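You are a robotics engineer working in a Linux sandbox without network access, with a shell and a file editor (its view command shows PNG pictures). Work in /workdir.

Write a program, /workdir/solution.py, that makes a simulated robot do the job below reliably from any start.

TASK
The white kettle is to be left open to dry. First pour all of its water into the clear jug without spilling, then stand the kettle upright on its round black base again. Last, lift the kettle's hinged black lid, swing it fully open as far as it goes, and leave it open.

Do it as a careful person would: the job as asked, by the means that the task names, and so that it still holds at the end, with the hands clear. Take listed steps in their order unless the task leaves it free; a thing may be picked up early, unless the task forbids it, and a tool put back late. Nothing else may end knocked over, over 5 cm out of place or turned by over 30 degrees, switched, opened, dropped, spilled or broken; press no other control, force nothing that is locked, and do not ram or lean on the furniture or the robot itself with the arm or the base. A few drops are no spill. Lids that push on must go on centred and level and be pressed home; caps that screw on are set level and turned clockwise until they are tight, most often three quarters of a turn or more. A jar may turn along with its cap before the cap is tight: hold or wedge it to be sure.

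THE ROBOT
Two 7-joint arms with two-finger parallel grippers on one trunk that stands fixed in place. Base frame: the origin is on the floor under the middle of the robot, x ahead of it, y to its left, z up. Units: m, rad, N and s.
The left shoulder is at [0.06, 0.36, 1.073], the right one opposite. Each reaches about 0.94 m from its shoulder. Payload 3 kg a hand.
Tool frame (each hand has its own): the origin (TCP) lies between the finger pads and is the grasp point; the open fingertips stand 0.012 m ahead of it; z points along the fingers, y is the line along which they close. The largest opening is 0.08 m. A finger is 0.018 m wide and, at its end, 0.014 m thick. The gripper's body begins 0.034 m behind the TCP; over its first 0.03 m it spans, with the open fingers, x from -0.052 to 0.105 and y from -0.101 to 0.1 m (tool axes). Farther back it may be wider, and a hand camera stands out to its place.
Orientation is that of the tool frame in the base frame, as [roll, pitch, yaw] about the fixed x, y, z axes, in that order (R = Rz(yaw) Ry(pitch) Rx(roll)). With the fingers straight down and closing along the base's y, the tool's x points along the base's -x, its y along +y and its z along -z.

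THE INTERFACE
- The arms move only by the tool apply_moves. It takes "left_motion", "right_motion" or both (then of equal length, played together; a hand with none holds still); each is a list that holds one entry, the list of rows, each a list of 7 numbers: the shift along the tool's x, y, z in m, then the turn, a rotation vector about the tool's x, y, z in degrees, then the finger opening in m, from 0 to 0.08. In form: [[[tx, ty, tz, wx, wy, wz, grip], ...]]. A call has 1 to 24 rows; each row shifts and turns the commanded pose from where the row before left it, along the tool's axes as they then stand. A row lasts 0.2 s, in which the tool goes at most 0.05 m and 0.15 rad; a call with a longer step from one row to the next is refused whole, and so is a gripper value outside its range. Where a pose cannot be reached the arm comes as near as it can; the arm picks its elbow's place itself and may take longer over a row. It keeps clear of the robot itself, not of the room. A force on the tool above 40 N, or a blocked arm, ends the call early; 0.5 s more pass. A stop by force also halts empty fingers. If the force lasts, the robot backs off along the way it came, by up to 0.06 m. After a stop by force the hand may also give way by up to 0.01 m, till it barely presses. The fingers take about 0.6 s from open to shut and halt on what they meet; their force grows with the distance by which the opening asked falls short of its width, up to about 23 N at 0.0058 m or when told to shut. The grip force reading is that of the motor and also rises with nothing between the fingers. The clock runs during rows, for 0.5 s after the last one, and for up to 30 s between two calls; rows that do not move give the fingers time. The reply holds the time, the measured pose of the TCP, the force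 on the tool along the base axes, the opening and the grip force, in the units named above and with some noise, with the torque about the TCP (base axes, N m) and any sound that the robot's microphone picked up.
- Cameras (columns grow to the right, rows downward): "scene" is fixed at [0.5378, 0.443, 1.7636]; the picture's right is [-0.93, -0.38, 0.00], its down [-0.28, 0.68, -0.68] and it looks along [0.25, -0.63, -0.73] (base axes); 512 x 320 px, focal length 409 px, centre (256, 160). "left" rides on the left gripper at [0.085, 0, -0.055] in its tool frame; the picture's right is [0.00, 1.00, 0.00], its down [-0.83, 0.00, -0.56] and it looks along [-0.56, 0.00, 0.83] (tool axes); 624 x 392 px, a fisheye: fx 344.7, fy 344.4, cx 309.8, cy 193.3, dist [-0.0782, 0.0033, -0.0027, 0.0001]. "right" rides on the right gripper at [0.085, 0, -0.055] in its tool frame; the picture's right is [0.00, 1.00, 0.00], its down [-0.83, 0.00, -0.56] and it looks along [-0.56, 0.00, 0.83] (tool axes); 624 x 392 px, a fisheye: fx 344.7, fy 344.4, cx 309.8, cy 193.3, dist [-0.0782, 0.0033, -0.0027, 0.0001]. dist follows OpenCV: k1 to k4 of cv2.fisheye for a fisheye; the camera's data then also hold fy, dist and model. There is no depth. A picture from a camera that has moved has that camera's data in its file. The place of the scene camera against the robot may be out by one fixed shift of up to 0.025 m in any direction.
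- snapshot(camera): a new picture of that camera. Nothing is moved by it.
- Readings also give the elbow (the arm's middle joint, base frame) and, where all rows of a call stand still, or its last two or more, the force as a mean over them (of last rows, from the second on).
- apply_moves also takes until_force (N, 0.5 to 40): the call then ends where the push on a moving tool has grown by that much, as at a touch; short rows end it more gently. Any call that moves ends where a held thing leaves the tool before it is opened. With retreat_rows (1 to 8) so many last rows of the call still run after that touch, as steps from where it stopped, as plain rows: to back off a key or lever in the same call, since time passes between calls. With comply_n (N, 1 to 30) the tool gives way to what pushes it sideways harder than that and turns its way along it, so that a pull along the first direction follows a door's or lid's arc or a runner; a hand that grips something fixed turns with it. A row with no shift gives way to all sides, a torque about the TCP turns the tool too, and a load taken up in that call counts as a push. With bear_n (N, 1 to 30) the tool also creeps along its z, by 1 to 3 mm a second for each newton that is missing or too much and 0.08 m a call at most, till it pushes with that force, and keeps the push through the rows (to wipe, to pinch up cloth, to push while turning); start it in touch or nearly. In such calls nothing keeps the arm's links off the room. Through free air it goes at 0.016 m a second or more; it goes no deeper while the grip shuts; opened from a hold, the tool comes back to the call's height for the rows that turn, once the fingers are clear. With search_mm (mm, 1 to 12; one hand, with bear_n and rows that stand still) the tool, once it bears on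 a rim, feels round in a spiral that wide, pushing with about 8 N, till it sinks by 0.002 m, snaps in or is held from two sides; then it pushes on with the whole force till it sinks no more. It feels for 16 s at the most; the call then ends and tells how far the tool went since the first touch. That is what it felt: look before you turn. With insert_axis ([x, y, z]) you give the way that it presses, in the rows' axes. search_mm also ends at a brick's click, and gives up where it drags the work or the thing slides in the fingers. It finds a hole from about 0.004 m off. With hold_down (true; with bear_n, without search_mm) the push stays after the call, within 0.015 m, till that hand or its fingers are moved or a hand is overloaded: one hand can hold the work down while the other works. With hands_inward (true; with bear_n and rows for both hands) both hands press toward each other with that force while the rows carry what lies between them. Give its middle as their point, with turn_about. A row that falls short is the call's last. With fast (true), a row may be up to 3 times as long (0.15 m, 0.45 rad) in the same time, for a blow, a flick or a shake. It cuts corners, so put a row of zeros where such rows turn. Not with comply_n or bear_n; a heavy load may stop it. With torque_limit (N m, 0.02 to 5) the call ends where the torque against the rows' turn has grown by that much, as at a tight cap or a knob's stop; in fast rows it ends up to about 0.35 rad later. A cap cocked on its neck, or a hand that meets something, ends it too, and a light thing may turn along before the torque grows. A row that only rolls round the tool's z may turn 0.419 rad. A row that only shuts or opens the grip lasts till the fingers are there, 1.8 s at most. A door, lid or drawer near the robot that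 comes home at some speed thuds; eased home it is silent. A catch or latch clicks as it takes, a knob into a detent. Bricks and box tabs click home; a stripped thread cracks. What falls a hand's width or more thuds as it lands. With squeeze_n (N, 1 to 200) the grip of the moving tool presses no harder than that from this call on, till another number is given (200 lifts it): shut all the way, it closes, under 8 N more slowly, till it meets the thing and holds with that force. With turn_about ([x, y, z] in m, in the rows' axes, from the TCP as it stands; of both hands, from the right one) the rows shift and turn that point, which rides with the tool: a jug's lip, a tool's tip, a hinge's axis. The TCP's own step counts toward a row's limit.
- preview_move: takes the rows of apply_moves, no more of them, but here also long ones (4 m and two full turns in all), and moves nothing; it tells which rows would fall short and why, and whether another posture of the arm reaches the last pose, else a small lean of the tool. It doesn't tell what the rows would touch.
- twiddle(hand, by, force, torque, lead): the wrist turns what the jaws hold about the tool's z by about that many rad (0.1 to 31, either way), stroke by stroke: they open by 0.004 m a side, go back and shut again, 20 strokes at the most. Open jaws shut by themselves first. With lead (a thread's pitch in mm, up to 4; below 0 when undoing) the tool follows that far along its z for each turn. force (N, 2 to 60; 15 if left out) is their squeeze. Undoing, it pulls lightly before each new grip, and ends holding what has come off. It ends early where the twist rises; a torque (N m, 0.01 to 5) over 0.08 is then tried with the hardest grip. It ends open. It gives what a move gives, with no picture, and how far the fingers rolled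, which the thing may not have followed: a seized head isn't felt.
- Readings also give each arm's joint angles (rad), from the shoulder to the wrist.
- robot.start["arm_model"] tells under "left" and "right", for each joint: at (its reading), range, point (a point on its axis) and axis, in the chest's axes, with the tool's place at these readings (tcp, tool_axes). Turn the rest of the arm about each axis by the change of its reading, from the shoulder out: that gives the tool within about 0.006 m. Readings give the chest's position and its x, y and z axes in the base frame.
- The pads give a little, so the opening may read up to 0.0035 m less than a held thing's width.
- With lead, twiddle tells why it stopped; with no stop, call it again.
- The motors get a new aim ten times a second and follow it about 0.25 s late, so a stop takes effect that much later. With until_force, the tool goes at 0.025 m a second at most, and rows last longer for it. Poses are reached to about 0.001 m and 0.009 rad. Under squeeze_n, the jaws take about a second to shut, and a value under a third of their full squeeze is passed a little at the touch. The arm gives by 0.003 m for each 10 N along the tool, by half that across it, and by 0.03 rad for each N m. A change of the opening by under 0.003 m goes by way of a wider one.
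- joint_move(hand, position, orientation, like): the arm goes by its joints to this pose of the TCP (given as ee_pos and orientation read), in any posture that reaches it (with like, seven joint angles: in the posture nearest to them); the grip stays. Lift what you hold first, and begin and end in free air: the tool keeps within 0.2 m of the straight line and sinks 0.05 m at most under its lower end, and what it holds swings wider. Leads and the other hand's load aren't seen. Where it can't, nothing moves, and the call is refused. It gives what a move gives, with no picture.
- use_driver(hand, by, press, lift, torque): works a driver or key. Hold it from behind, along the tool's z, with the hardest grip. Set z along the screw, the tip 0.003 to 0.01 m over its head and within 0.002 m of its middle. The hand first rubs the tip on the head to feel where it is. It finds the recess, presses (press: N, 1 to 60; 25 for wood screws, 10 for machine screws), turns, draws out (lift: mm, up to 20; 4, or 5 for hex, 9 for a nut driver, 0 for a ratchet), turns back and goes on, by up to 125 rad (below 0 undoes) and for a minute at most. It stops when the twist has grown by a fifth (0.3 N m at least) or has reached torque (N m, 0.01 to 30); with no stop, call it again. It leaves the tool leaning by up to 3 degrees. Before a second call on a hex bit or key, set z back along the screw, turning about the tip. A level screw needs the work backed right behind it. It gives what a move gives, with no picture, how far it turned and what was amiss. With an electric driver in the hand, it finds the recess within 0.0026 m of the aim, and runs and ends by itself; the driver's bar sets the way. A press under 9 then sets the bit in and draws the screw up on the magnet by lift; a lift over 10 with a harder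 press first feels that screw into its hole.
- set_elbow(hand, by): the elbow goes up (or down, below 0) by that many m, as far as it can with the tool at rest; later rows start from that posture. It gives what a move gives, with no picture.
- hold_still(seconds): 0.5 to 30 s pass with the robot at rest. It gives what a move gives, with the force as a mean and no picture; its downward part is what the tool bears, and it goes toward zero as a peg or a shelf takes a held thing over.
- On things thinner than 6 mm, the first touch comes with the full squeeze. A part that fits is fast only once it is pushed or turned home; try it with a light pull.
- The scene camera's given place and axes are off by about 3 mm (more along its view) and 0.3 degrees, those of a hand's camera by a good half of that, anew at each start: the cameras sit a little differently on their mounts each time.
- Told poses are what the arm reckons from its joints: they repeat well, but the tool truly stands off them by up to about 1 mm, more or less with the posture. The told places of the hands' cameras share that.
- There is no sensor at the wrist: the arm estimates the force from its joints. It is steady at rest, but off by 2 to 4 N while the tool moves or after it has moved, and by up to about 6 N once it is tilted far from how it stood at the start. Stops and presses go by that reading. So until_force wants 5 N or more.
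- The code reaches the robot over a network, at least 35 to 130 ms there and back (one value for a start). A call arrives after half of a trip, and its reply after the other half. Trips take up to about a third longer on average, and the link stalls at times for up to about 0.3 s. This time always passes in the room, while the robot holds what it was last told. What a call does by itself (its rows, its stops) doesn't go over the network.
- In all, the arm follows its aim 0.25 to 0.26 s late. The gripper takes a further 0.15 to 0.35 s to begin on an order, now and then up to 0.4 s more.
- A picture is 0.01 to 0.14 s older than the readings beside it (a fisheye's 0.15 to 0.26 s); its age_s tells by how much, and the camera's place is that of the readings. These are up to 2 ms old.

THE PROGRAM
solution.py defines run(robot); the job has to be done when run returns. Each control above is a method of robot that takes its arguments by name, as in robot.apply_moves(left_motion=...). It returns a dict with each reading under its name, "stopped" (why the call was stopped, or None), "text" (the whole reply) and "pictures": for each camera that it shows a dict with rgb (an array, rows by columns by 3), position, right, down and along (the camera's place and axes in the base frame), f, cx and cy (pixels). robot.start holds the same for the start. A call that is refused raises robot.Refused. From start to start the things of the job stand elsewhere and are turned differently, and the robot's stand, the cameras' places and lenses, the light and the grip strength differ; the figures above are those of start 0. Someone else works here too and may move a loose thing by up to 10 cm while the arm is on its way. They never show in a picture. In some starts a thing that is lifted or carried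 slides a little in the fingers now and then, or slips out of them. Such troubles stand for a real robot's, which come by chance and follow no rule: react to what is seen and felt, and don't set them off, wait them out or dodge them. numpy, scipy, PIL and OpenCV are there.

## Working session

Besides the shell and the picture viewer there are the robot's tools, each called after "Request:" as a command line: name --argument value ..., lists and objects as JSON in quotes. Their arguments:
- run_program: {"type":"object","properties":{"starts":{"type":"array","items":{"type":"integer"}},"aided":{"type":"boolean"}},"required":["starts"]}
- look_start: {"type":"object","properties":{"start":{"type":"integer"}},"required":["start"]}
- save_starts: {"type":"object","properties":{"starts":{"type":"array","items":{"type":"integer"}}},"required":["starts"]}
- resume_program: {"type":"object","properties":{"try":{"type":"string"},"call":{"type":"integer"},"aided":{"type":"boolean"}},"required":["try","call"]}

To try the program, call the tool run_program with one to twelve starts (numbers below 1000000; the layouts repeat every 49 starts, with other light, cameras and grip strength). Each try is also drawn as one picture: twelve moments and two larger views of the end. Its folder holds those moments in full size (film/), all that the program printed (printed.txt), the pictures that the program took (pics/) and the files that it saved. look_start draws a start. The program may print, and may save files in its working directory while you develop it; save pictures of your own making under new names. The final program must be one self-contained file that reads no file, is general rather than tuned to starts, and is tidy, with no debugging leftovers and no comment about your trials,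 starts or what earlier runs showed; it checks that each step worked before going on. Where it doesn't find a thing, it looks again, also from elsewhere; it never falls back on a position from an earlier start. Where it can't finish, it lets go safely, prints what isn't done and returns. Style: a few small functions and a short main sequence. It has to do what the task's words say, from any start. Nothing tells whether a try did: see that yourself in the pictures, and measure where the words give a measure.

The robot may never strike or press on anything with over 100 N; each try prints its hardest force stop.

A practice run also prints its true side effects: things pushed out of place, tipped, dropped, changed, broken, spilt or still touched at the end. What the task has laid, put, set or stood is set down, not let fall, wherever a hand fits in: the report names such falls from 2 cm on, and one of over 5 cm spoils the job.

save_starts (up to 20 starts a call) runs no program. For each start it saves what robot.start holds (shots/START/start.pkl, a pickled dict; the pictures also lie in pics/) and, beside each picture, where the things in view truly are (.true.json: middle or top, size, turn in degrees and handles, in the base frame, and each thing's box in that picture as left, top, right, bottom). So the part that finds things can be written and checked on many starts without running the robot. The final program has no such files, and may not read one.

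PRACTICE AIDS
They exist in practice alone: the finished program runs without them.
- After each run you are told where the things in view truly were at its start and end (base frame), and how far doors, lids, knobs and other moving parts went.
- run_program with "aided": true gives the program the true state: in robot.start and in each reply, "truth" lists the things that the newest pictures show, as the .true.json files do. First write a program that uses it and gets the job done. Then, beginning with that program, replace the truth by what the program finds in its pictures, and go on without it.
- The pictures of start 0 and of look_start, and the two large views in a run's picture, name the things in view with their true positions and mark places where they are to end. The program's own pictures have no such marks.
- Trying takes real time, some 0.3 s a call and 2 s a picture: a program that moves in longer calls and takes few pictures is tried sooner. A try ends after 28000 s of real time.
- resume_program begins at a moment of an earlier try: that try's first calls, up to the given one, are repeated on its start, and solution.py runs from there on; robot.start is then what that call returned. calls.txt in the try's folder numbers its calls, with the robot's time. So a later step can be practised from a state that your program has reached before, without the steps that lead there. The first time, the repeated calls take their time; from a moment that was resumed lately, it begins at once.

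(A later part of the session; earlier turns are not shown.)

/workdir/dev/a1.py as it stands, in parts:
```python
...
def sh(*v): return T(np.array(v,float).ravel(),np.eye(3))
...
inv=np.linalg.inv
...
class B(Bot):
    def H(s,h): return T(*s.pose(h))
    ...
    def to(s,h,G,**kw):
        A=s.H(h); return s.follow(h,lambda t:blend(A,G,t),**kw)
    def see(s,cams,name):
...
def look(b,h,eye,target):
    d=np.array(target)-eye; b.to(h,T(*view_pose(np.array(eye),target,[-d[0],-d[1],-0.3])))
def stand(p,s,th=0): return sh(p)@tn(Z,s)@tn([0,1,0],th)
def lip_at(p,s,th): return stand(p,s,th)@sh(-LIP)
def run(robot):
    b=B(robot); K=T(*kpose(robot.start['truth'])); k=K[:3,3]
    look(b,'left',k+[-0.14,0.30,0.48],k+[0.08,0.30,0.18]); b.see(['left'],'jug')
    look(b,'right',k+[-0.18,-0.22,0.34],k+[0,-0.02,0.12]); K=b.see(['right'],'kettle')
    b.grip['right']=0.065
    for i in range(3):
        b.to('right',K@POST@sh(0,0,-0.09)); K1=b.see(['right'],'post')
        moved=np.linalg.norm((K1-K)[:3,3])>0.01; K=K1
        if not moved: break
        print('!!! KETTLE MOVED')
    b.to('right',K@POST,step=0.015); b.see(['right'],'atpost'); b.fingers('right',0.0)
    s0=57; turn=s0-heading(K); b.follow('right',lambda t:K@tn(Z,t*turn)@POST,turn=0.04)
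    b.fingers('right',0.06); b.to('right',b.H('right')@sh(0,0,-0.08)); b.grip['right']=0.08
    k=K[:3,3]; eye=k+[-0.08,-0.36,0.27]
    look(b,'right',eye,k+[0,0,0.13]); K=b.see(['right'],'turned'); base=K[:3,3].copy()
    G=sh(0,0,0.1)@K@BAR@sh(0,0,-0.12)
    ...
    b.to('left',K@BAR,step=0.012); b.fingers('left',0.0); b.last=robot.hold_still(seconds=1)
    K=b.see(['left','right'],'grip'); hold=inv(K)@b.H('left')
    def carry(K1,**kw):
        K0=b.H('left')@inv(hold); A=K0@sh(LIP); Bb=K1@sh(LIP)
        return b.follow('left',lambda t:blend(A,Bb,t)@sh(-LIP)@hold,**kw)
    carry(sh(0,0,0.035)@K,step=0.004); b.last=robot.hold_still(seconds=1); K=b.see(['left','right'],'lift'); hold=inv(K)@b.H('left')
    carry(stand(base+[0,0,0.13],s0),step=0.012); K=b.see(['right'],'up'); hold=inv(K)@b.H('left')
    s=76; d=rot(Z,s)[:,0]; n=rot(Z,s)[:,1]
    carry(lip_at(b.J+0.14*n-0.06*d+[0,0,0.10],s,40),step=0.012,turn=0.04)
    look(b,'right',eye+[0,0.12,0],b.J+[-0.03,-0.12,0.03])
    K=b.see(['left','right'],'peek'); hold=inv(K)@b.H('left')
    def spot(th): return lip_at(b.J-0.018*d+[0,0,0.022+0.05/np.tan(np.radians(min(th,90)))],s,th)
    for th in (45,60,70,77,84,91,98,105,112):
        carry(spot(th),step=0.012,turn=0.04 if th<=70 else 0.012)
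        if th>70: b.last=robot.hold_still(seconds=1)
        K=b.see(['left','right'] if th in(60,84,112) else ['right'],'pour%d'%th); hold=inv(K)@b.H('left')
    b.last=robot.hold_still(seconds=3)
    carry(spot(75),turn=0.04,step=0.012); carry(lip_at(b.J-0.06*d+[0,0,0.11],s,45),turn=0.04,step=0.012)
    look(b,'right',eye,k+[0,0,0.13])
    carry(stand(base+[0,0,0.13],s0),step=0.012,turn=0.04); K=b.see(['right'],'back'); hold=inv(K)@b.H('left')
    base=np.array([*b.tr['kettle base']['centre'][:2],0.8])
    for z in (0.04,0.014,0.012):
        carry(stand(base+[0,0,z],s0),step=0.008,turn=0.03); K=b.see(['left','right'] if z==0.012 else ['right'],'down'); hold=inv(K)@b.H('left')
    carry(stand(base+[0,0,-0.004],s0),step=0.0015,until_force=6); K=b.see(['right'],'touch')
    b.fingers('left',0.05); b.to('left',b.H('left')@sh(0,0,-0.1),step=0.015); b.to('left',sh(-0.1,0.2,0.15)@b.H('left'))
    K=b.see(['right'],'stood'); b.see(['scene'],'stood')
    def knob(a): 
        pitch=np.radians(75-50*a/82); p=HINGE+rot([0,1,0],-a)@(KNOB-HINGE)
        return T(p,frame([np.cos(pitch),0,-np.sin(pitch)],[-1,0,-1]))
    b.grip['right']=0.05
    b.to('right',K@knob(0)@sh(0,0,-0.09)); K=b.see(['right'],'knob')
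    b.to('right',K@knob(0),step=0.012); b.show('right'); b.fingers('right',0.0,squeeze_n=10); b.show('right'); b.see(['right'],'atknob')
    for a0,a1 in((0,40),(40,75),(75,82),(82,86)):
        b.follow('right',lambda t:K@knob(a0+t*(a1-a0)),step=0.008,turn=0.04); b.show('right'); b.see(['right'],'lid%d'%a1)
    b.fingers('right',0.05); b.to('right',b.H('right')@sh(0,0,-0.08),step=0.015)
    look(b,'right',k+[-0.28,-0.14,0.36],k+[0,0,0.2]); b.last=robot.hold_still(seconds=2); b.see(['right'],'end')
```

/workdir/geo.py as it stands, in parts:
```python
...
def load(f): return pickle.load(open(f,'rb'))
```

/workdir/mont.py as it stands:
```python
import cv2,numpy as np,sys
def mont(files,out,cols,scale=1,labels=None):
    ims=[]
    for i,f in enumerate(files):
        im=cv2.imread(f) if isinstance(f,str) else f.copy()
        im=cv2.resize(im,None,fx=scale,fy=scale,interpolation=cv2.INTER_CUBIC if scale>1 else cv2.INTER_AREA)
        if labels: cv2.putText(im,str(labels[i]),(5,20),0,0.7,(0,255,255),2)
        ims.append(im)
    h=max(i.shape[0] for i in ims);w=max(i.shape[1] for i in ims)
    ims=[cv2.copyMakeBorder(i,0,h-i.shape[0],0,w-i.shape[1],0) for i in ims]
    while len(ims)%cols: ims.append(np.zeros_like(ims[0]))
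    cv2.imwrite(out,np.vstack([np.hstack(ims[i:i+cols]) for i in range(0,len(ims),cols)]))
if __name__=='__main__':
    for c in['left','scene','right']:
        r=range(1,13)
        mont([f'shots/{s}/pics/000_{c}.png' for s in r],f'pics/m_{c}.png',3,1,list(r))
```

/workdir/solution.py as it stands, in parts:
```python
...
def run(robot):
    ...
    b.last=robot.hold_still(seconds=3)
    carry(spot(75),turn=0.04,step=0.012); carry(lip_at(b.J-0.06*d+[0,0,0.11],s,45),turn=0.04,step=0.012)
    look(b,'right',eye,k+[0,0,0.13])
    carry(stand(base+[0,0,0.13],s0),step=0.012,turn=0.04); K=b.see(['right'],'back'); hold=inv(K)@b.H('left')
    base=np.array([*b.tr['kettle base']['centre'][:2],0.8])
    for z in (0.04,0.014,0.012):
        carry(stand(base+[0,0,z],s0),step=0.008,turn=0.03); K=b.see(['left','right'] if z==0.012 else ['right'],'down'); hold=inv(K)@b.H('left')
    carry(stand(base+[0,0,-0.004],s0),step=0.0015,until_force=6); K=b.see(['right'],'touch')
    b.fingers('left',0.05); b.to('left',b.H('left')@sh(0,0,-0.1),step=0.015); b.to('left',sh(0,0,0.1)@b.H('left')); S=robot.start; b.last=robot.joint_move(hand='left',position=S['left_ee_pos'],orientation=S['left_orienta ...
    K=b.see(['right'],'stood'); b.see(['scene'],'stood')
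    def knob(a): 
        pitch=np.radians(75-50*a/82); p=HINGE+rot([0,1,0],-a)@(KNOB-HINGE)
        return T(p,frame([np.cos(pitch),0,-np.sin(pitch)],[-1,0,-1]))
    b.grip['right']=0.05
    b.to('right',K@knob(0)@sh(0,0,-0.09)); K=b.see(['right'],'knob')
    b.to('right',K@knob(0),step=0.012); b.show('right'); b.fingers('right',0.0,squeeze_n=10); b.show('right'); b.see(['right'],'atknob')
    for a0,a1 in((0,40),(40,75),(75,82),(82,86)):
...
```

View /workdir/pics/a.png

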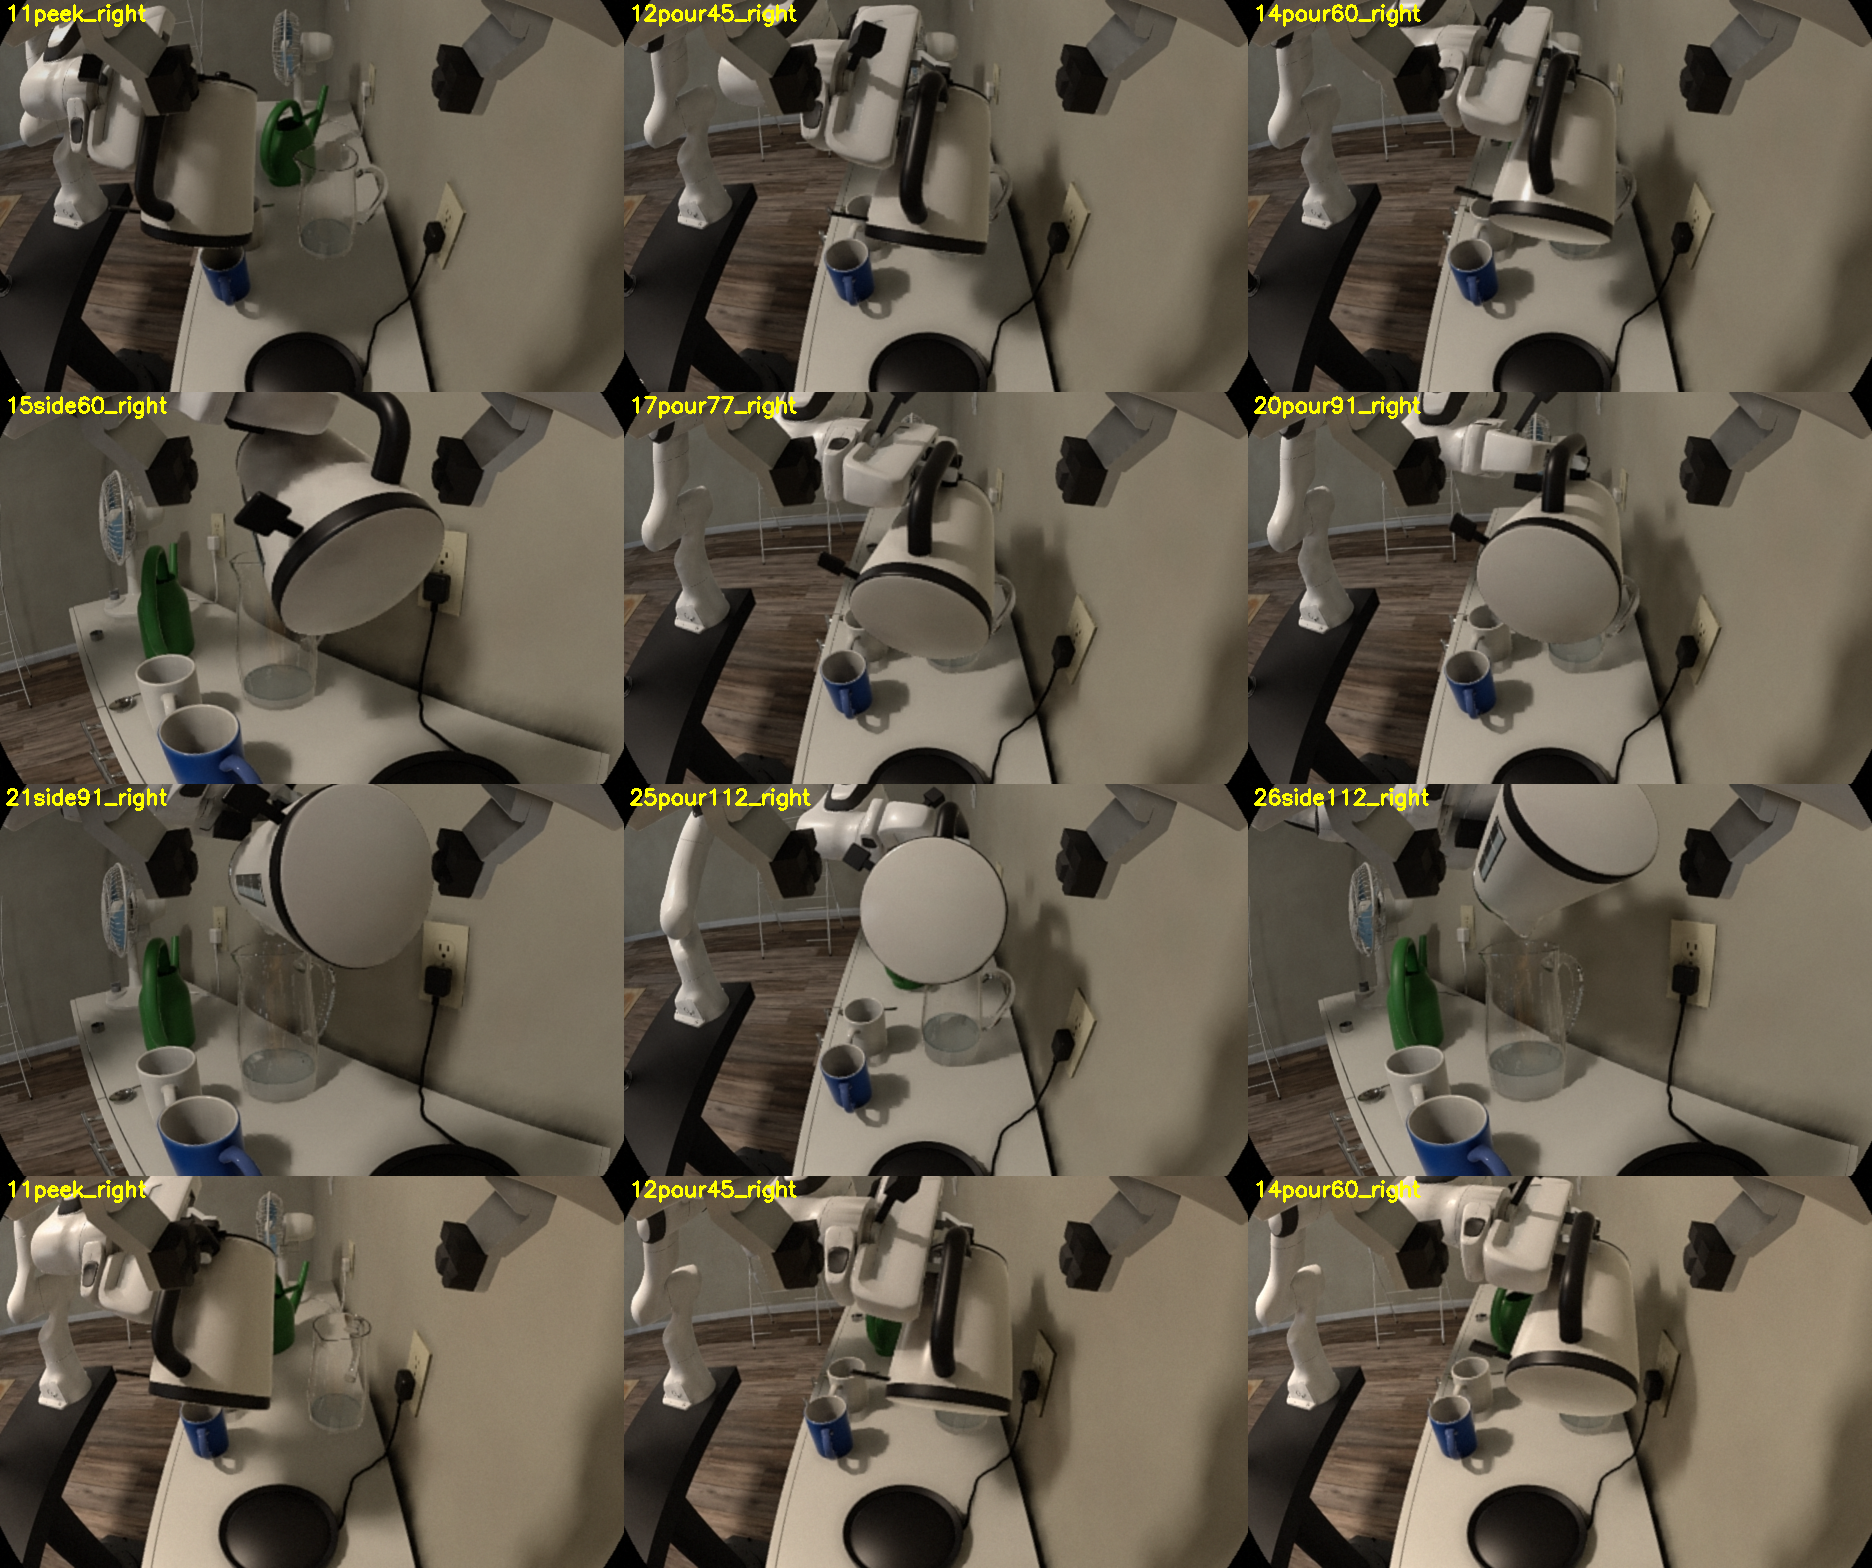

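```bash
cd /workdir; python - <<'E'
s=open('dev/a1.py').read()
a=s.index("    carry(lip_at(b.J+0.14*n"); b=s.index("    def spot(th)")
s=s[:a]+"""    carry(stand(base+[-0.03,0.05,0.22],s0+8,10),step=0.012,turn=0.04)
    for i in range(3):
        J0=b.J.copy(); carry(lip_at(b.J-0.04*d+[0,0,0.16],s,45),step=0.012,turn=0.04)
        look(b,'right',b.J+[-0.32,-0.37,0.12],b.J+[0,-0.05,0.045])
        K=b.see(['left','right'],'ready'); hold=inv(K)@b.H('left')
        if np.linalg.norm(b.J-J0)<0.01: break
"""+s[b:]
s=s.replace("for th in (45,60,70,77,84,91,98,105,112):","for th in (60,70,77,84,91,98,105,112):")
s=s.replace("['left','right'] if th in(60,84,112) else ['right']","['left','right'] if th in(60,77,91,112) else ['right']")
s=s.replace("    b.last=robot.hold_still(seconds=3)\n","    b.last=robot.hold_still(seconds=3); b.see(['right'],'drained')\n")
s=s.replace("carry(lip_at(b.J-0.06*d+[0,0,0.11],s,45),turn=0.04,step=0.012)","carry(lip_at(b.J-0.04*d+[0,0,0.16],s,45),turn=0.04,step=0.012)")
s=s.replace("    carry(stand(base+[0,0,0.13],s0),step=0.012,turn=0.04); K=b.see(['right'],'back')","    carry(stand(base+[-0.03,0.05,0.22],s0+8,10),step=0.012,turn=0.04); carry(stand(base+[0,0,0.13],s0),step=0.012,turn=0.04); K=b.see(['left','right'],'back')")
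s=s.replace("for z in (0.04,0.014,0.012):","for z in (0.04,0.012):")
s=s.replace("b.to('left',sh(-0.1,0.2,0.15)@b.H('left'))","b.to('left',sh(0,0,0.1)@b.H('left')); S=robot.start; b.last=robot.joint_move(hand='left',position=S['left_ee_pos'],orientation=S['left_orientation'],like=S['left_joint angles'])")
s=s.replace("; b.see(['scene'],'stood')","")
s=s.replace("for a0,a1 in((0,40),(40,75),(75,82),(82,86)):","for a0,a1 in((0,75),(75,86)):")
s=s.replace("def run(robot):\n","""def run(robot):
    import sys; out=sys.stdout; sys.stdout=open('log.txt','w'); pickle.dump(robot.start,open('start.pkl','wb'))
    try: run1(robot)
    finally:
        sys.stdout.close(); sys.stdout=out
        print(''.join(l[:150] for l in open('log.txt') if '!!!' in l or ' off ' in l or ('STOP' in l and 'as much as' not in l))[:500])
def run1(robot):
""")
open('dev/a3.py','w').write(s)
E
cat dev/lib.py dev/a3.py > solution.py; python -c "
import pickle;s=pickle.load(open('shots/0/start.pkl','rb'));print(s['arm_model']['left']['range'])"
```

```text
[[-2.86234, 2.86234], [-1.72788, 1.72788], [-2.86234, 2.86234], [0.10472, 3.03687], [-2.86234, 2.86234], [-0.57596, 3.12414], [-3.64774, 2.07694]]
```

Request:
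run_program --starts '[5,6,7,8,9,10,11,12,13,14,15,16]' --aided true

```text
start 5: the program ran to its end; ended at 167 s after 95 calls; force stops 0; side effects: none; picture: runs/012_start5/film.png
truly, at the start (base frame, m): kettle middle [0.78, -0.183, 0.914], turned -90.0 degrees; water jug middle [0.875, 0.198, 0.905], turned 20.0 degrees; kettle lid middle [0.781, -0.155, 1.015], turned to -0.0 degrees (shut 0.0, open 82.0)
truly, at the end (base frame, m): kettle middle [0.763, -0.178, 0.914], turned -123.0 degrees; water jug middle [0.875, 0.198, 0.905], turned 21.0 degrees; kettle lid middle [0.751, -0.197, 1.072], turned to 82.0 degrees (shut 0.0, open 82.0); kettle switch middle [0.669, -0.147, 0.838], turned to 0.0 degrees (shut 0.0, open 14.0); kettle base middle [0.78, -0.152, 0.811], turned -90.0 degrees; mug middle [0.65, 0.03, 0.847], turned -80.0 degrees
truly, parts that move: kettle lid turns from 0 (shut) to 82 (open) degrees: -0 at the start, -0 to 82 on the way, 82 at the end; kettle switch turns from 0 (shut) to 14 (open) degrees: 0 at the start, 0 to 0 on the way, 0 at the end

start 6: the program ran to its end; ended at 169 s after 95 calls; force stops 0; side effects: none; picture: runs/012_start6/film.png
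truly, at the start (base frame, m): kettle middle [0.78, -0.184, 0.914], turned -90.0 degrees; water jug middle [0.882, 0.127, 0.905], turned -92.0 degrees; kettle lid middle [0.78, -0.156, 1.015], turned to -0.0 degrees (shut 0.0, open 82.0)
truly, at the end (base frame, m): kettle middle [0.764, -0.181, 0.914], turned -124.0 degrees; water jug middle [0.882, 0.127, 0.905], turned -92.0 degrees; kettle lid middle [0.752, -0.199, 1.072], turned to 82.0 degrees (shut 0.0, open 82.0); kettle switch middle [0.67, -0.147, 0.838], turned to 0.0 degrees (shut 0.0, open 14.0); kettle base middle [0.78, -0.152, 0.811], turned -90.0 degrees; mug middle [0.65, 0.03, 0.847], turned -80.0 degrees
truly, parts that move: kettle lid turns from 0 (shut) to 82 (open) degrees: -0 at the start, -0 to 82 on the way, 82 at the end; kettle switch turns from 0 (shut) to 14 (open) degrees: 0 at the start, 0 to 0 on the way, 0 at the end

start 7: the program ran to its end; ended at 161 s after 95 calls; force stops 0; side effects: none; picture: runs/012_start7/film.png
truly, at the start (base frame, m): kettle middle [0.78, -0.184, 0.914], turned -90.0 degrees; water jug middle [0.84, 0.108, 0.905], turned 155.0 degrees; kettle lid middle [0.78, -0.156, 1.015], turned to -0.0 degrees (shut 0.0, open 82.0)
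truly, at the end (base frame, m): kettle middle [0.764, -0.179, 0.914], turned -123.0 degrees; water jug middle [0.84, 0.108, 0.905], turned 155.0 degrees; kettle lid middle [0.752, -0.197, 1.072], turned to 82.0 degrees (shut 0.0, open 82.0); kettle switch middle [0.67, -0.146, 0.838], turned to 0.0 degrees (shut 0.0, open 14.0); kettle base middle [0.78, -0.152, 0.811], turned -90.0 degrees; mug middle [0.65, 0.03, 0.847], turned -80.0 degrees
truly, parts that move: kettle lid turns from 0 (shut) to 82 (open) degrees: -0 at the start, -0 to 82 on the way, 82 at the end; kettle switch turns from 0 (shut) to 14 (open) degrees: 0 at the start, 0 to 0 on the way, 0 at the end

start 8: the program ran to its end; ended at 169 s after 95 calls; force stops 0; side effects: none; picture: runs/012_start8/film.png
truly, at the start (base frame, m): kettle middle [0.78, -0.184, 0.914], turned -90.0 degrees; water jug middle [0.84, 0.124, 0.905], turned -31.0 degrees; kettle lid middle [0.78, -0.156, 1.015], turned to -0.0 degrees (shut 0.0, open 82.0)
truly, at the end (base frame, m): kettle middle [0.763, -0.178, 0.914], turned -122.0 degrees; water jug middle [0.84, 0.124, 0.905], turned -31.0 degrees; kettle lid middle [0.752, -0.197, 1.072], turned to 82.0 degrees (shut 0.0, open 82.0); kettle switch middle [0.669, -0.147, 0.838], turned to 0.0 degrees (shut 0.0, open 14.0); kettle base middle [0.78, -0.152, 0.811], turned -90.0 degrees; mug middle [0.65, 0.03, 0.847], turned -80.0 degrees
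truly, parts that move: kettle lid turns from 0 (shut) to 82 (open) degrees: -0 at the start, -0 to 82 on the way, 82 at the end; kettle switch turns from 0 (shut) to 14 (open) degrees: 0 at the start, 0 to 0 on the way, 0 at the end

start 9: the program ran to its end; ended at 169 s after 95 calls; force stops 0; side effects: none; picture: runs/012_start9/film.png
truly, at the start (base frame, m): kettle middle [0.78, -0.184, 0.914], turned -90.0 degrees; water jug middle [0.852, 0.189, 0.905], turned -179.0 degrees; kettle base top [0.78, -0.152, 0.817], turned 180.0 degrees; kettle lid middle [0.78, -0.156, 1.015], turned to -0.0 degrees (shut 0.0, open 82.0)
truly, at the end (base frame, m): kettle middle [0.763, -0.179, 0.914], turned -123.0 degrees; water jug middle [0.852, 0.189, 0.905], turned -179.0 degrees; kettle base top [0.78, -0.152, 0.817], turned 180.0 degrees; kettle lid middle [0.752, -0.197, 1.072], turned to 82.0 degrees (shut 0.0, open 82.0); kettle switch middle [0.669, -0.147, 0.838], turned to 0.0 degrees (shut 0.0, open 14.0); kettle base middle [0.78, -0.152, 0.811], turned -90.0 degrees; mug middle [0.65, 0.03, 0.847], turned -80.0 degrees
truly, parts that move: kettle lid turns from 0 (shut) to 82 (open) degrees: -0 at the start, -0 to 82 on the way, 82 at the end; kettle switch turns from 0 (shut) to 14 (open) degrees: 0 at the start, 0 to 0 on the way, 0 at the end

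start 10: the program ran to its end; ended at 161 s after 95 calls; force stops 0; side effects: none; picture: runs/012_start10/film.png
truly, at the start (base frame, m): kettle middle [0.78, -0.133, 0.914], turned -90.0 degrees; water jug middle [0.855, 0.226, 0.905], turned 8.0 degrees; kettle base top [0.78, -0.102, 0.817], turned 180.0 degrees; kettle lid middle [0.781, -0.105, 1.015], turned to -0.0 degrees (shut 0.0, open 82.0)
truly, at the end (base frame, m): kettle middle [0.763, -0.129, 0.914], turned -123.0 degrees; water jug middle [0.855, 0.226, 0.905], turned 8.0 degrees; kettle lid middle [0.752, -0.148, 1.072], turned to 82.0 degrees (shut 0.0, open 82.0); kettle switch middle [0.669, -0.097, 0.838], turned to 0.0 degrees (shut 0.0, open 14.0); kettle base middle [0.78, -0.102, 0.811], turned -90.0 degrees; mug middle [0.65, 0.08, 0.847], turned -80.0 degrees
truly, parts that move: kettle lid turns from 0 (shut) to 82 (open) degrees: -0 at the start, -0 to 82 on the way, 82 at the end; kettle switch turns from 0 (shut) to 14 (open) degrees: 0 at the start, 0 to 0 on the way, 0 at the end

start 11: the program ran to its end; ended at 163 s after 95 calls; force stops 0; side effects: none; picture: runs/012_start11/film.png
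truly, at the start (base frame, m): kettle middle [0.73, -0.183, 0.914], turned -90.0 degrees; water jug middle [0.847, 0.166, 0.905], turned -54.0 degrees; kettle lid middle [0.731, -0.155, 1.015], turned to -0.0 degrees (shut 0.0, open 82.0)
truly, at the end (base frame, m): kettle middle [0.714, -0.178, 0.914], turned -123.0 degrees; water jug middle [0.847, 0.166, 0.905], turned -54.0 degrees; kettle lid middle [0.702, -0.196, 1.072], turned to 82.0 degrees (shut 0.0, open 82.0); kettle switch middle [0.62, -0.145, 0.838], turned to 0.0 degrees (shut 0.0, open 14.0); kettle base middle [0.73, -0.152, 0.811], turned -90.0 degrees; mug middle [0.6, 0.03, 0.847], turned -80.0 degrees
truly, parts that move: kettle lid turns from 0 (shut) to 82 (open) degrees: -0 at the start, -0 to 82 on the way, 82 at the end; kettle switch turns from 0 (shut) to 14 (open) degrees: 0 at the start, 0 to 0 on the way, 0 at the end

start 12: the program ran to its end; ended at 171 s after 97 calls; force stops 0; side effects: none; picture: runs/012_start12/film.png
truly, at the start (base frame, m): kettle middle [0.73, -0.133, 0.914], turned -90.0 degrees; water jug middle [0.824, 0.236, 0.905], turned -106.0 degrees; kettle lid middle [0.731, -0.105, 1.015], turned to -0.0 degrees (shut 0.0, open 82.0)
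truly, at the end (base frame, m): kettle middle [0.714, -0.13, 0.914], turned -123.0 degrees; water jug middle [0.824, 0.236, 0.905], turned -106.0 degrees; kettle lid middle [0.702, -0.148, 1.072], turned to 82.0 degrees (shut 0.0, open 82.0); kettle switch middle [0.62, -0.097, 0.838], turned to 0.0 degrees (shut 0.0, open 14.0); kettle base middle [0.73, -0.102, 0.811], turned -90.0 degrees; mug middle [0.6, 0.08, 0.847], turned -80.0 degrees
truly, parts that move: kettle lid turns from 0 (shut) to 82 (open) degrees: -0 at the start, -0 to 82 on the way, 82 at the end; kettle switch turns from 0 (shut) to 14 (open) degrees: 0 at the start, 0 to 0 on the way, 0 at the end

start 13: the program ran to its end; ended at 177 s after 96 calls; force stops 0; side effects: none; picture: runs/012_start13/film.png
truly, at the start (base frame, m): kettle middle [0.73, -0.133, 0.914], turned -90.0 degrees; water jug middle [0.846, 0.18, 0.905], turned -29.0 degrees; kettle base top [0.73, -0.102, 0.817], turned 180.0 degrees; kettle lid middle [0.731, -0.105, 1.015], turned to -0.0 degrees (shut 0.0, open 82.0)
truly, at the end (base frame, m): kettle middle [0.712, -0.129, 0.914], turned -122.0 degrees; water jug middle [0.846, 0.18, 0.905], turned -29.0 degrees; kettle lid middle [0.701, -0.148, 1.072], turned to 82.0 degrees (shut 0.0, open 82.0); kettle switch middle [0.618, -0.098, 0.838], turned to 0.0 degrees (shut 0.0, open 14.0); kettle base middle [0.73, -0.102, 0.811], turned -90.0 degrees; mug middle [0.6, 0.08, 0.847], turned -80.0 degrees
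truly, parts that move: kettle lid turns from 0 (shut) to 82 (open) degrees: -0 at the start, -0 to 82 on the way, 82 at the end; kettle switch turns from 0 (shut) to 14 (open) degrees: 0 at the start, 0 to 0 on the way, 0 at the end

start 14: the program ran to its end; ended at 167 s after 97 calls; force stops 0; side effects: none; picture: runs/012_start14/film.png
truly, at the start (base frame, m): kettle middle [0.73, -0.134, 0.914], turned -90.0 degrees; water jug middle [0.835, 0.263, 0.905], turned -178.0 degrees; kettle base top [0.73, -0.102, 0.817], turned 180.0 degrees; kettle lid middle [0.731, -0.106, 1.015], turned to -0.0 degrees (shut 0.0, open 82.0)
truly, at the end (base frame, m): kettle middle [0.713, -0.129, 0.914], turned -123.0 degrees; water jug middle [0.835, 0.263, 0.905], turned -178.0 degrees; kettle base top [0.73, -0.102, 0.817], turned 180.0 degrees; kettle lid middle [0.702, -0.147, 1.072], turned to 82.0 degrees (shut 0.0, open 82.0); kettle switch middle [0.619, -0.096, 0.838], turned to 0.0 degrees (shut 0.0, open 14.0); kettle base middle [0.73, -0.102, 0.811], turned -90.0 degrees; mug middle [0.6, 0.08, 0.847], turned -80.0 degrees
truly, parts that move: kettle lid turns from 0 (shut) to 82 (open) degrees: -0 at the start, -0 to 82 on the way, 82 at the end; kettle switch turns from 0 (shut) to 14 (open) degrees: 0 at the start, 0 to 0 on the way, 0 at the end

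start 15: the program ran to its end; ended at 166 s after 95 calls; force stops 0; side effects: none; picture: runs/012_start15/film.png
truly, at the start (base frame, m): kettle middle [0.73, -0.183, 0.914], turned -90.0 degrees; water jug middle [0.789, 0.181, 0.905], turned -116.0 degrees; kettle lid middle [0.731, -0.155, 1.015], turned to -0.0 degrees (shut 0.0, open 82.0)
truly, at the end (base frame, m): kettle middle [0.714, -0.179, 0.914], turned -123.0 degrees; water jug middle [0.789, 0.181, 0.905], turned -116.0 degrees; kettle lid middle [0.702, -0.198, 1.072], turned to 82.0 degrees (shut 0.0, open 82.0); kettle switch middle [0.62, -0.147, 0.838], turned to 0.0 degrees (shut 0.0, open 14.0); kettle base middle [0.73, -0.152, 0.811], turned -90.0 degrees; mug middle [0.6, 0.03, 0.847], turned -80.0 degrees
truly, parts that move: kettle lid turns from 0 (shut) to 82 (open) degrees: -0 at the start, -0 to 82 on the way, 82 at the end; kettle switch turns from 0 (shut) to 14 (open) degrees: 0 at the start, 0 to 0 on the way, 0 at the end

start 16: the program ran to its end; ended at 162 s after 95 calls; force stops 0; side effects: none; picture: runs/012_start16/film.png
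truly, at the start (base frame, m): kettle middle [0.73, -0.134, 0.914], turned -90.0 degrees; water jug middle [0.833, 0.172, 0.905], turned -20.0 degrees; kettle base top [0.73, -0.102, 0.817], turned 180.0 degrees; kettle lid middle [0.731, -0.106, 1.015], turned to -0.0 degrees (shut 0.0, open 82.0)
truly, at the end (base frame, m): kettle middle [0.714, -0.129, 0.914], turned -125.0 degrees; water jug middle [0.833, 0.172, 0.905], turned -20.0 degrees; kettle lid middle [0.702, -0.147, 1.072], turned to 82.0 degrees (shut 0.0, open 82.0); kettle switch middle [0.621, -0.093, 0.838], turned to 0.0 degrees (shut 0.0, open 14.0); kettle base middle [0.73, -0.102, 0.811], turned -90.0 degrees; mug middle [0.6, 0.08, 0.847], turned -80.0 degrees
truly, parts that move: kettle lid turns from 0 (shut) to 82 (open) degrees: -0 at the start, -0 to 82 on the way, 82 at the end; kettle switch turns from 0 (shut) to 14 (open) degrees: 0 at the start, 0 to 0 on the way, 0 at the end
```

```bash
cd /workdir; cat > an.py <<'E'
import glob,re,sys,numpy as np
for d in sorted(glob.glob('runs/'+sys.argv[1]+'*'),key=lambda s:int(s.split('start')[1])):
    tcp=[];rel=[];lip=[];q=[];F=[];fz={}
    for l in open(d+'/log.txt'):
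        m=re.search(r'^(\w+) t .*tcp \[(.*?)\] rel \[(.*?)\] lip \[(.*?)\] Fz (\S+) w (\S+) (\S+) \[(.*?)\]',l)
        if m:
            f=lambda s:np.array(s.split(),float)
            tcp.append(f(m[2]));rel.append(f(m[3]));q.append(f(m[8]));F.append(float(m[7])); fz[m[1]]=float(m[5])
            if m[1] in('pour77','pour84','pour91','pour98'): lip.append(f(m[4]))
    tcp,rel,lip,q=map(np.array,(tcp,rel,lip,q))
    print(d[9:],'F',round(np.median(F)),'tcp',tcp.min(0),tcp.max(0),'rel',rel.min(0),rel.max(0),'lip',lip.min(0),lip.max(0),'q4',q[:,3].min(),'q5',q[:,4].min(),'q6',q[:,5].min(),'Fz',fz['grip'],fz['lift'],fz['back'])
E
python an.py 012 | sed 's/\. / /g;s/  */ /g'; python - <<'E'
import glob,pickle,os
from mont import mont
fs=[f for s in (5,7,9,12) for f in sorted(glob.glob(f'runs/012_start{s}/v_*right.pkl')) if any(k in f for k in('ready','pour84','drained'))]
ims=[]
for f in fs:
    c=pickle.load(open(f,'rb')); im=c['rgb'][...,::-1]
    if c['down'][2]>0.05 : im=im[::-1,::-1]
    ims.append(im.copy())
mont(ims[:12],'pics/a.png',3,1,[os.path.basename(f)[2:-4] for f in fs])
E
```

```text
start5 F 27 tcp [-89 -3 194.] [-85 -2 195.] rel [ 0 -8.6 -0.5] [4.1 9 3.5] lip [ -6 -17 22.] [-2 -6 36.] q4 1.1 q5 -2.8 q6 0.1 Fz 0.0 -12.9 -7.6
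start6 F 37 tcp [-87 -3 194.] [-86 -2 195.] rel [-0.2 0.1 -0.3] [1.9 1.6 1.1] lip [ -7 -18 21.] [ -4 -17 34.] q4 1.0 q5 -2.6 q6 0.0 Fz 1.1 -14.2 -11.4
start7 F 33 tcp [-88 -3 194.] [-86 -2 196.] rel [ 0.1 -1.1 -0.8] [3.9 2.9 2.6] lip [ -7 -17 22.] [ -4 -15 35.] q4 1.0 q5 -2.7 q6 0.1 Fz 1.8 -11.8 -9.4
start8 F 33 tcp [-88 -2 194.] [-86 -1 196.] rel [-0.3 -0.2 -0.2] [2.7 2.4 2.2] lip [ -6 -18 22.] [ -4 -16 34.] q4 1.1 q5 -2.8 q6 0.1 Fz 3.9 -11.9 -9.0
start9 F 42 tcp [-88 -3 195.] [-85 -2 196.] rel [-0.2 0.3 -0.4] [1.2 4.1 0.7] lip [ -6 -18 22.] [ -4 -17 33.] q4 1.1 q5 -2.6 q6 0.0 Fz 0.3 -9.1 -7.9
start10 F 38 tcp [-87 -2 194.] [-86 -1 195.] rel [-0.1 0.4 -0.5] [1 2.9 0.3] lip [ -5 -18 22.] [ -3 -16 33.] q4 1.3 q5 -2.8 q6 0.1 Fz 7.9 -8.7 -6.7
start11 F 34 tcp [-87 -2 194.] [-86 -2 195.] rel [-0.3 -0.3 -0.5] [3.3 2.4 2.8] lip [ -6 -17 21.] [ -4 -15 36.] q4 1.3 q5 -2.8 q6 0.1 Fz 1.1 -12.6 -10.3
start12 F 42 tcp [-87 -2 194.] [-86 -1 195.] rel [-0 0.1 -0.5] [2 2.7 1 ] lip [ -5 -17 22.] [ -4 -17 34.] q4 1.5 q5 -2.9 q6 0.1 Fz 2.6 -12.2 -8.9
start13 F 23 tcp [-96 -3 193.] [-87 -2 195.] rel [ -1.8 -11.1 -1.9] [ 3.7 23.5 4.3] lip [ -8 -15 23.] [-2 -2 36.] q4 1.4 q5 -2.9 q6 0.1 Fz -1.8 -14.2 -10.8
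start14 F 39 tcp [-88 -3 194.] [-86 -2 196.] rel [-0.4 -0.2 -0.9] [2.3 3.3 1.1] lip [ -6 -18 22.] [ -4 -16 35.] q4 1.3 q5 -2.8 q6 0.0 Fz 2.4 -12.1 -9.8
start15 F 27 tcp [-88 -3 194.] [-85 -2 196.] rel [-0.1 -9.4 -0.9] [3.9 3.9 2.6] lip [ -5 -17 22.] [-3 -4 35.] q4 1.3 q5 -2.9 q6 0.2 Fz 2.3 -10.1 -6.5
start16 F 29 tcp [-88 -3 193.] [-84 -2 196.] rel [-0.2 -8.7 -0.4] [3.7 3.2 3 ] lip [ -5 -18 22.] [-4 -4 34.] q4 1.5 q5 -2.9 q6 0.2 Fz 1.9 -11.9 -7.9
```

View /workdir/pics/a.png

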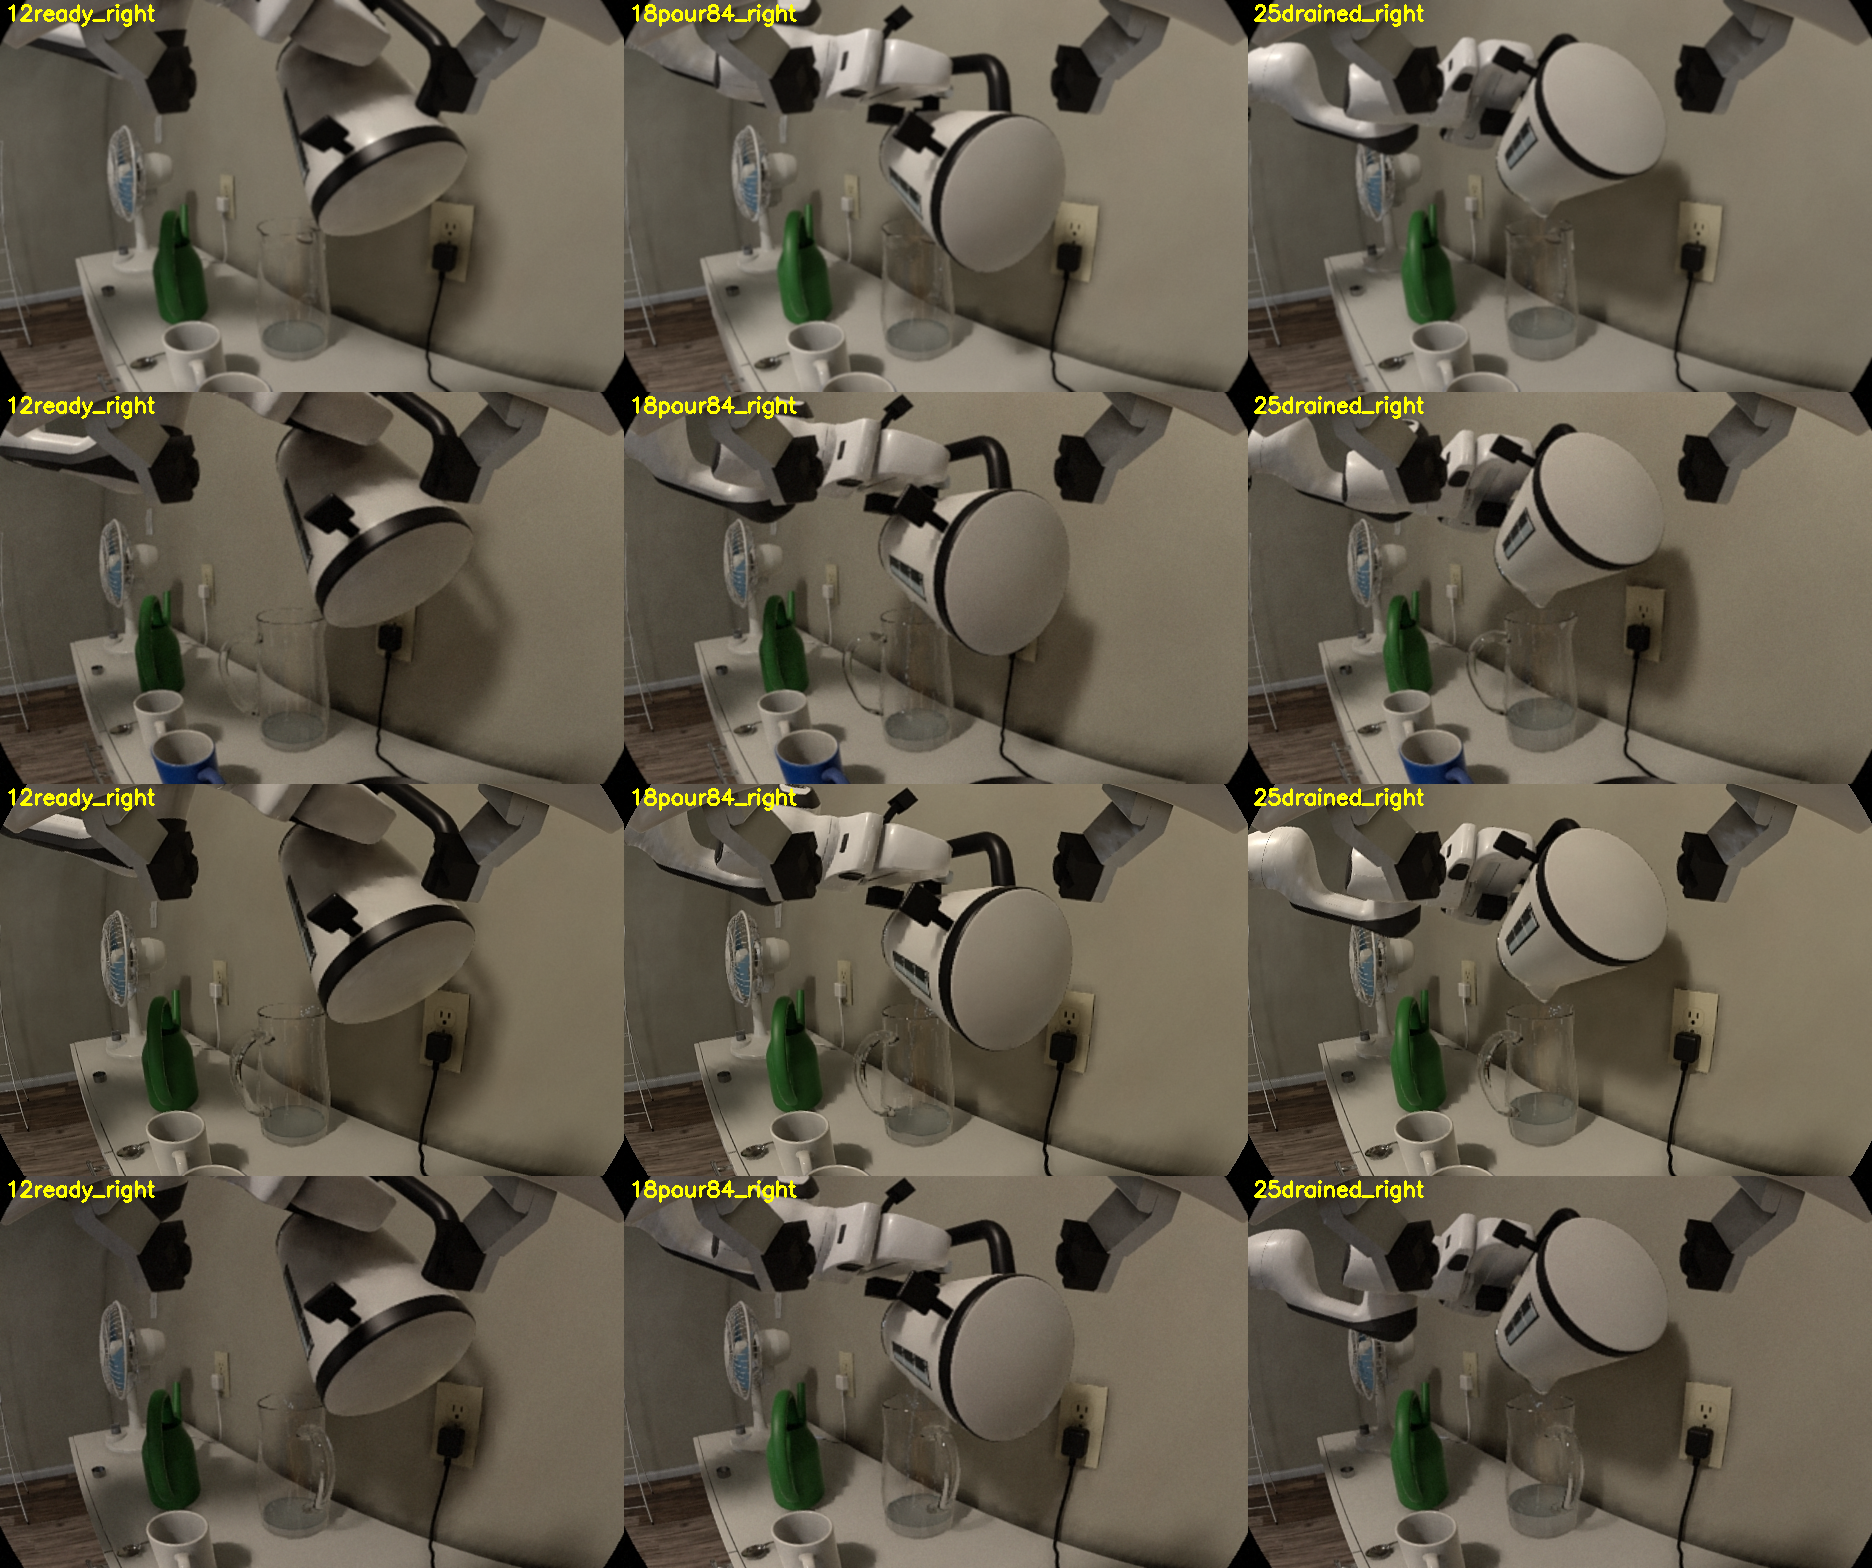

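```bash
cd /workdir; grep tcp runs/012_start13/log.txt | sed 's/K \[.*\] head/head/; s/lid [-0-9.]* //;s/\. / /g;s/  */ /g'; python - <<'E'
import glob,pickle,os
from mont import mont
fs=[f for s in (13,) for f in sorted(glob.glob(f'runs/012_start{s}/v_*.pkl')) if any(k in f for k in('grip','lift','_10up','ready','pour91','back','bar'))]
ims=[]
for f in fs:
    c=pickle.load(open(f,'rb')); im=c['rgb'][...,::-1]
    if c['down'][2]>0.05 : im=im[::-1,::-1]
    ims.append(im.copy())
mont(ims[:12],'pics/a.png',3,1,[os.path.basename(f)[2:-4] for f in fs])
E
```

```text
grip t 34.6 head 56.5 tilt 0.2 tcp [-88 -2 194.] rel [-0.1 0.7 -0.3] lip [ -51 -231 -0.] Fz -1.8 w 0.0252 23.4 [ 1 0.7 -0.3 1.5 -2.6 0.7 -1.8]
lift t 39.6 head 56.7 tilt 11.0 tcp [-89 -2 195.] rel [-0 11 -0.7] lip [ -51 -230 2.] Fz -14.2 w 0.0268 23.3 [ 1 0.7 -0.3 1.5 -2.5 0.6 -1.8]
up t 42.7 head 56.4 tilt 12.9 tcp [-93 -2 195.] rel [-0.8 23.5 -1.9] lip [ -48 -230 92.] Fz -13.0 w 0.0304 22.9 [ 1 0.6 -0.3 1.5 -2.5 0.5 -2.1]
ready t 54.5 head 74.7 tilt 35.3 tcp [-96 -3 195.] rel [-1.8 14.1 -1.1] lip [ -4 -20 182.] Fz -14.8 w 0.0264 22.9 [ 0.8 0.4 -0.4 1.4 -1.8 0.2 -2.2]
pour60 t 58.7 head 75.6 tilt 58.0 tcp [-96 -2 194.] rel [-1.3 12.1 -0.5] lip [ -4 -13 55.] Fz -14.9 w 0.0264 22.6 [ 0.6 0.4 -0.3 1.5 -2.2 0.2 -1.4]
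pour70 t 61.1 head 75.1 tilt 58.6 tcp [-93 -3 194.] rel [-1.2 0.6 0.4] lip [ 3 11 60.] Fz -16.3 w 0.028 22.7 [ 0.5 0.4 -0.2 1.4 -2.4 0.1 -1.1]
pour77 t 72.2 head 75.4 tilt 75.4 tcp [-93 -3 194.] rel [-0.3 -1.5 1.4] lip [ -6 -12 36.] Fz -14.6 w 0.0284 22.5 [ 0.3 0.4 -0 1.4 -2.5 0.1 -0.7]
pour84 t 78.1 head 75.5 tilt 78.4 tcp [-91 -2 194.] rel [ 0.6 -7.1 2.2] lip [-4 -2 34.] Fz -14.2 w 0.0304 23.4 [ 0.1 0.4 0.1 1.4 -2.7 0.1 -0.5]
pour91 t 85.3 head 74.6 tilt 88.1 tcp [-90 -2 193.] rel [ 1.3 -10 3.2] lip [-2 -9 23.] Fz -12.8 w 0.0316 22.8 [-0.2 0.5 0.5 1.4 -2.8 0.1 -0.4]
pour98 t 91.8 head 75.2 tilt 97.4 tcp [-90 -2 193.] rel [ 2.1 -10.5 3.6] lip [ -8 -15 23.] Fz -12.2 w 0.032 23.3 [-0.4 0.5 0.8 1.5 -2.7 0.1 -0.3]
pour105 t 97.4 head 75.6 tilt 104.7 tcp [-90 -2 193.] rel [ 2.4 -11 4 ] lip [ -3 -17 22.] Fz -11.8 w 0.032 23.2 [-0.6 0.6 1 1.5 -2.8 0.2 -0.3]
pour112 t 103.0 head 76.0 tilt 111.9 tcp [-90 -2 193.] rel [ 2.8 -11.1 4 ] lip [ -5 -17 22.] Fz -12.0 w 0.032 22.8 [-0.7 0.7 1.1 1.5 -2.7 0.2 -0.4]
drained t 106.9 head 75.9 tilt 112.0 tcp [-90 -2 193.] rel [ 3.1 -11 3.9] lip [ -6 -17 22.] Fz -12.3 w 0.032 23.1 [-0.7 0.7 1.1 1.5 -2.7 0.2 -0.4]
back t 128.0 head 56.3 tilt 13.1 tcp [-87 -2 195.] rel [3.2 2.2 4.1] lip [ -52 -236 90.] Fz -10.8 w 0.024 22.9 [ 0.2 0.6 0.7 1.5 -2.7 0.7 -2 ]
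down t 131.8 head 57.4 tilt 0.7 tcp [-87 -3 195.] rel [3.5 2.7 4.1] lip [ -54 -229 39.] Fz -11.6 w 0.024 23.3 [ 0.3 0.7 0.6 1.6 -2.8 0.9 -2.1]
down t 133.8 head 57.1 tilt 0.4 tcp [-87 -3 195.] rel [3.7 2.6 4.3] lip [ -54 -230 13.] Fz -11.3 w 0.024 23.2 [ 0.3 0.8 0.5 1.6 -2.9 0.9 -2.1]
touch t 137.9 head 57.4 tilt 0.1 tcp [-87 -2 195.] rel [3.6 2.6 4.2] lip [ -54 -231 0.] Fz -6.2 w 0.024 23.4 [ 0.4 0.8 0.5 1.6 -2.8 0.9 -2 ]
```

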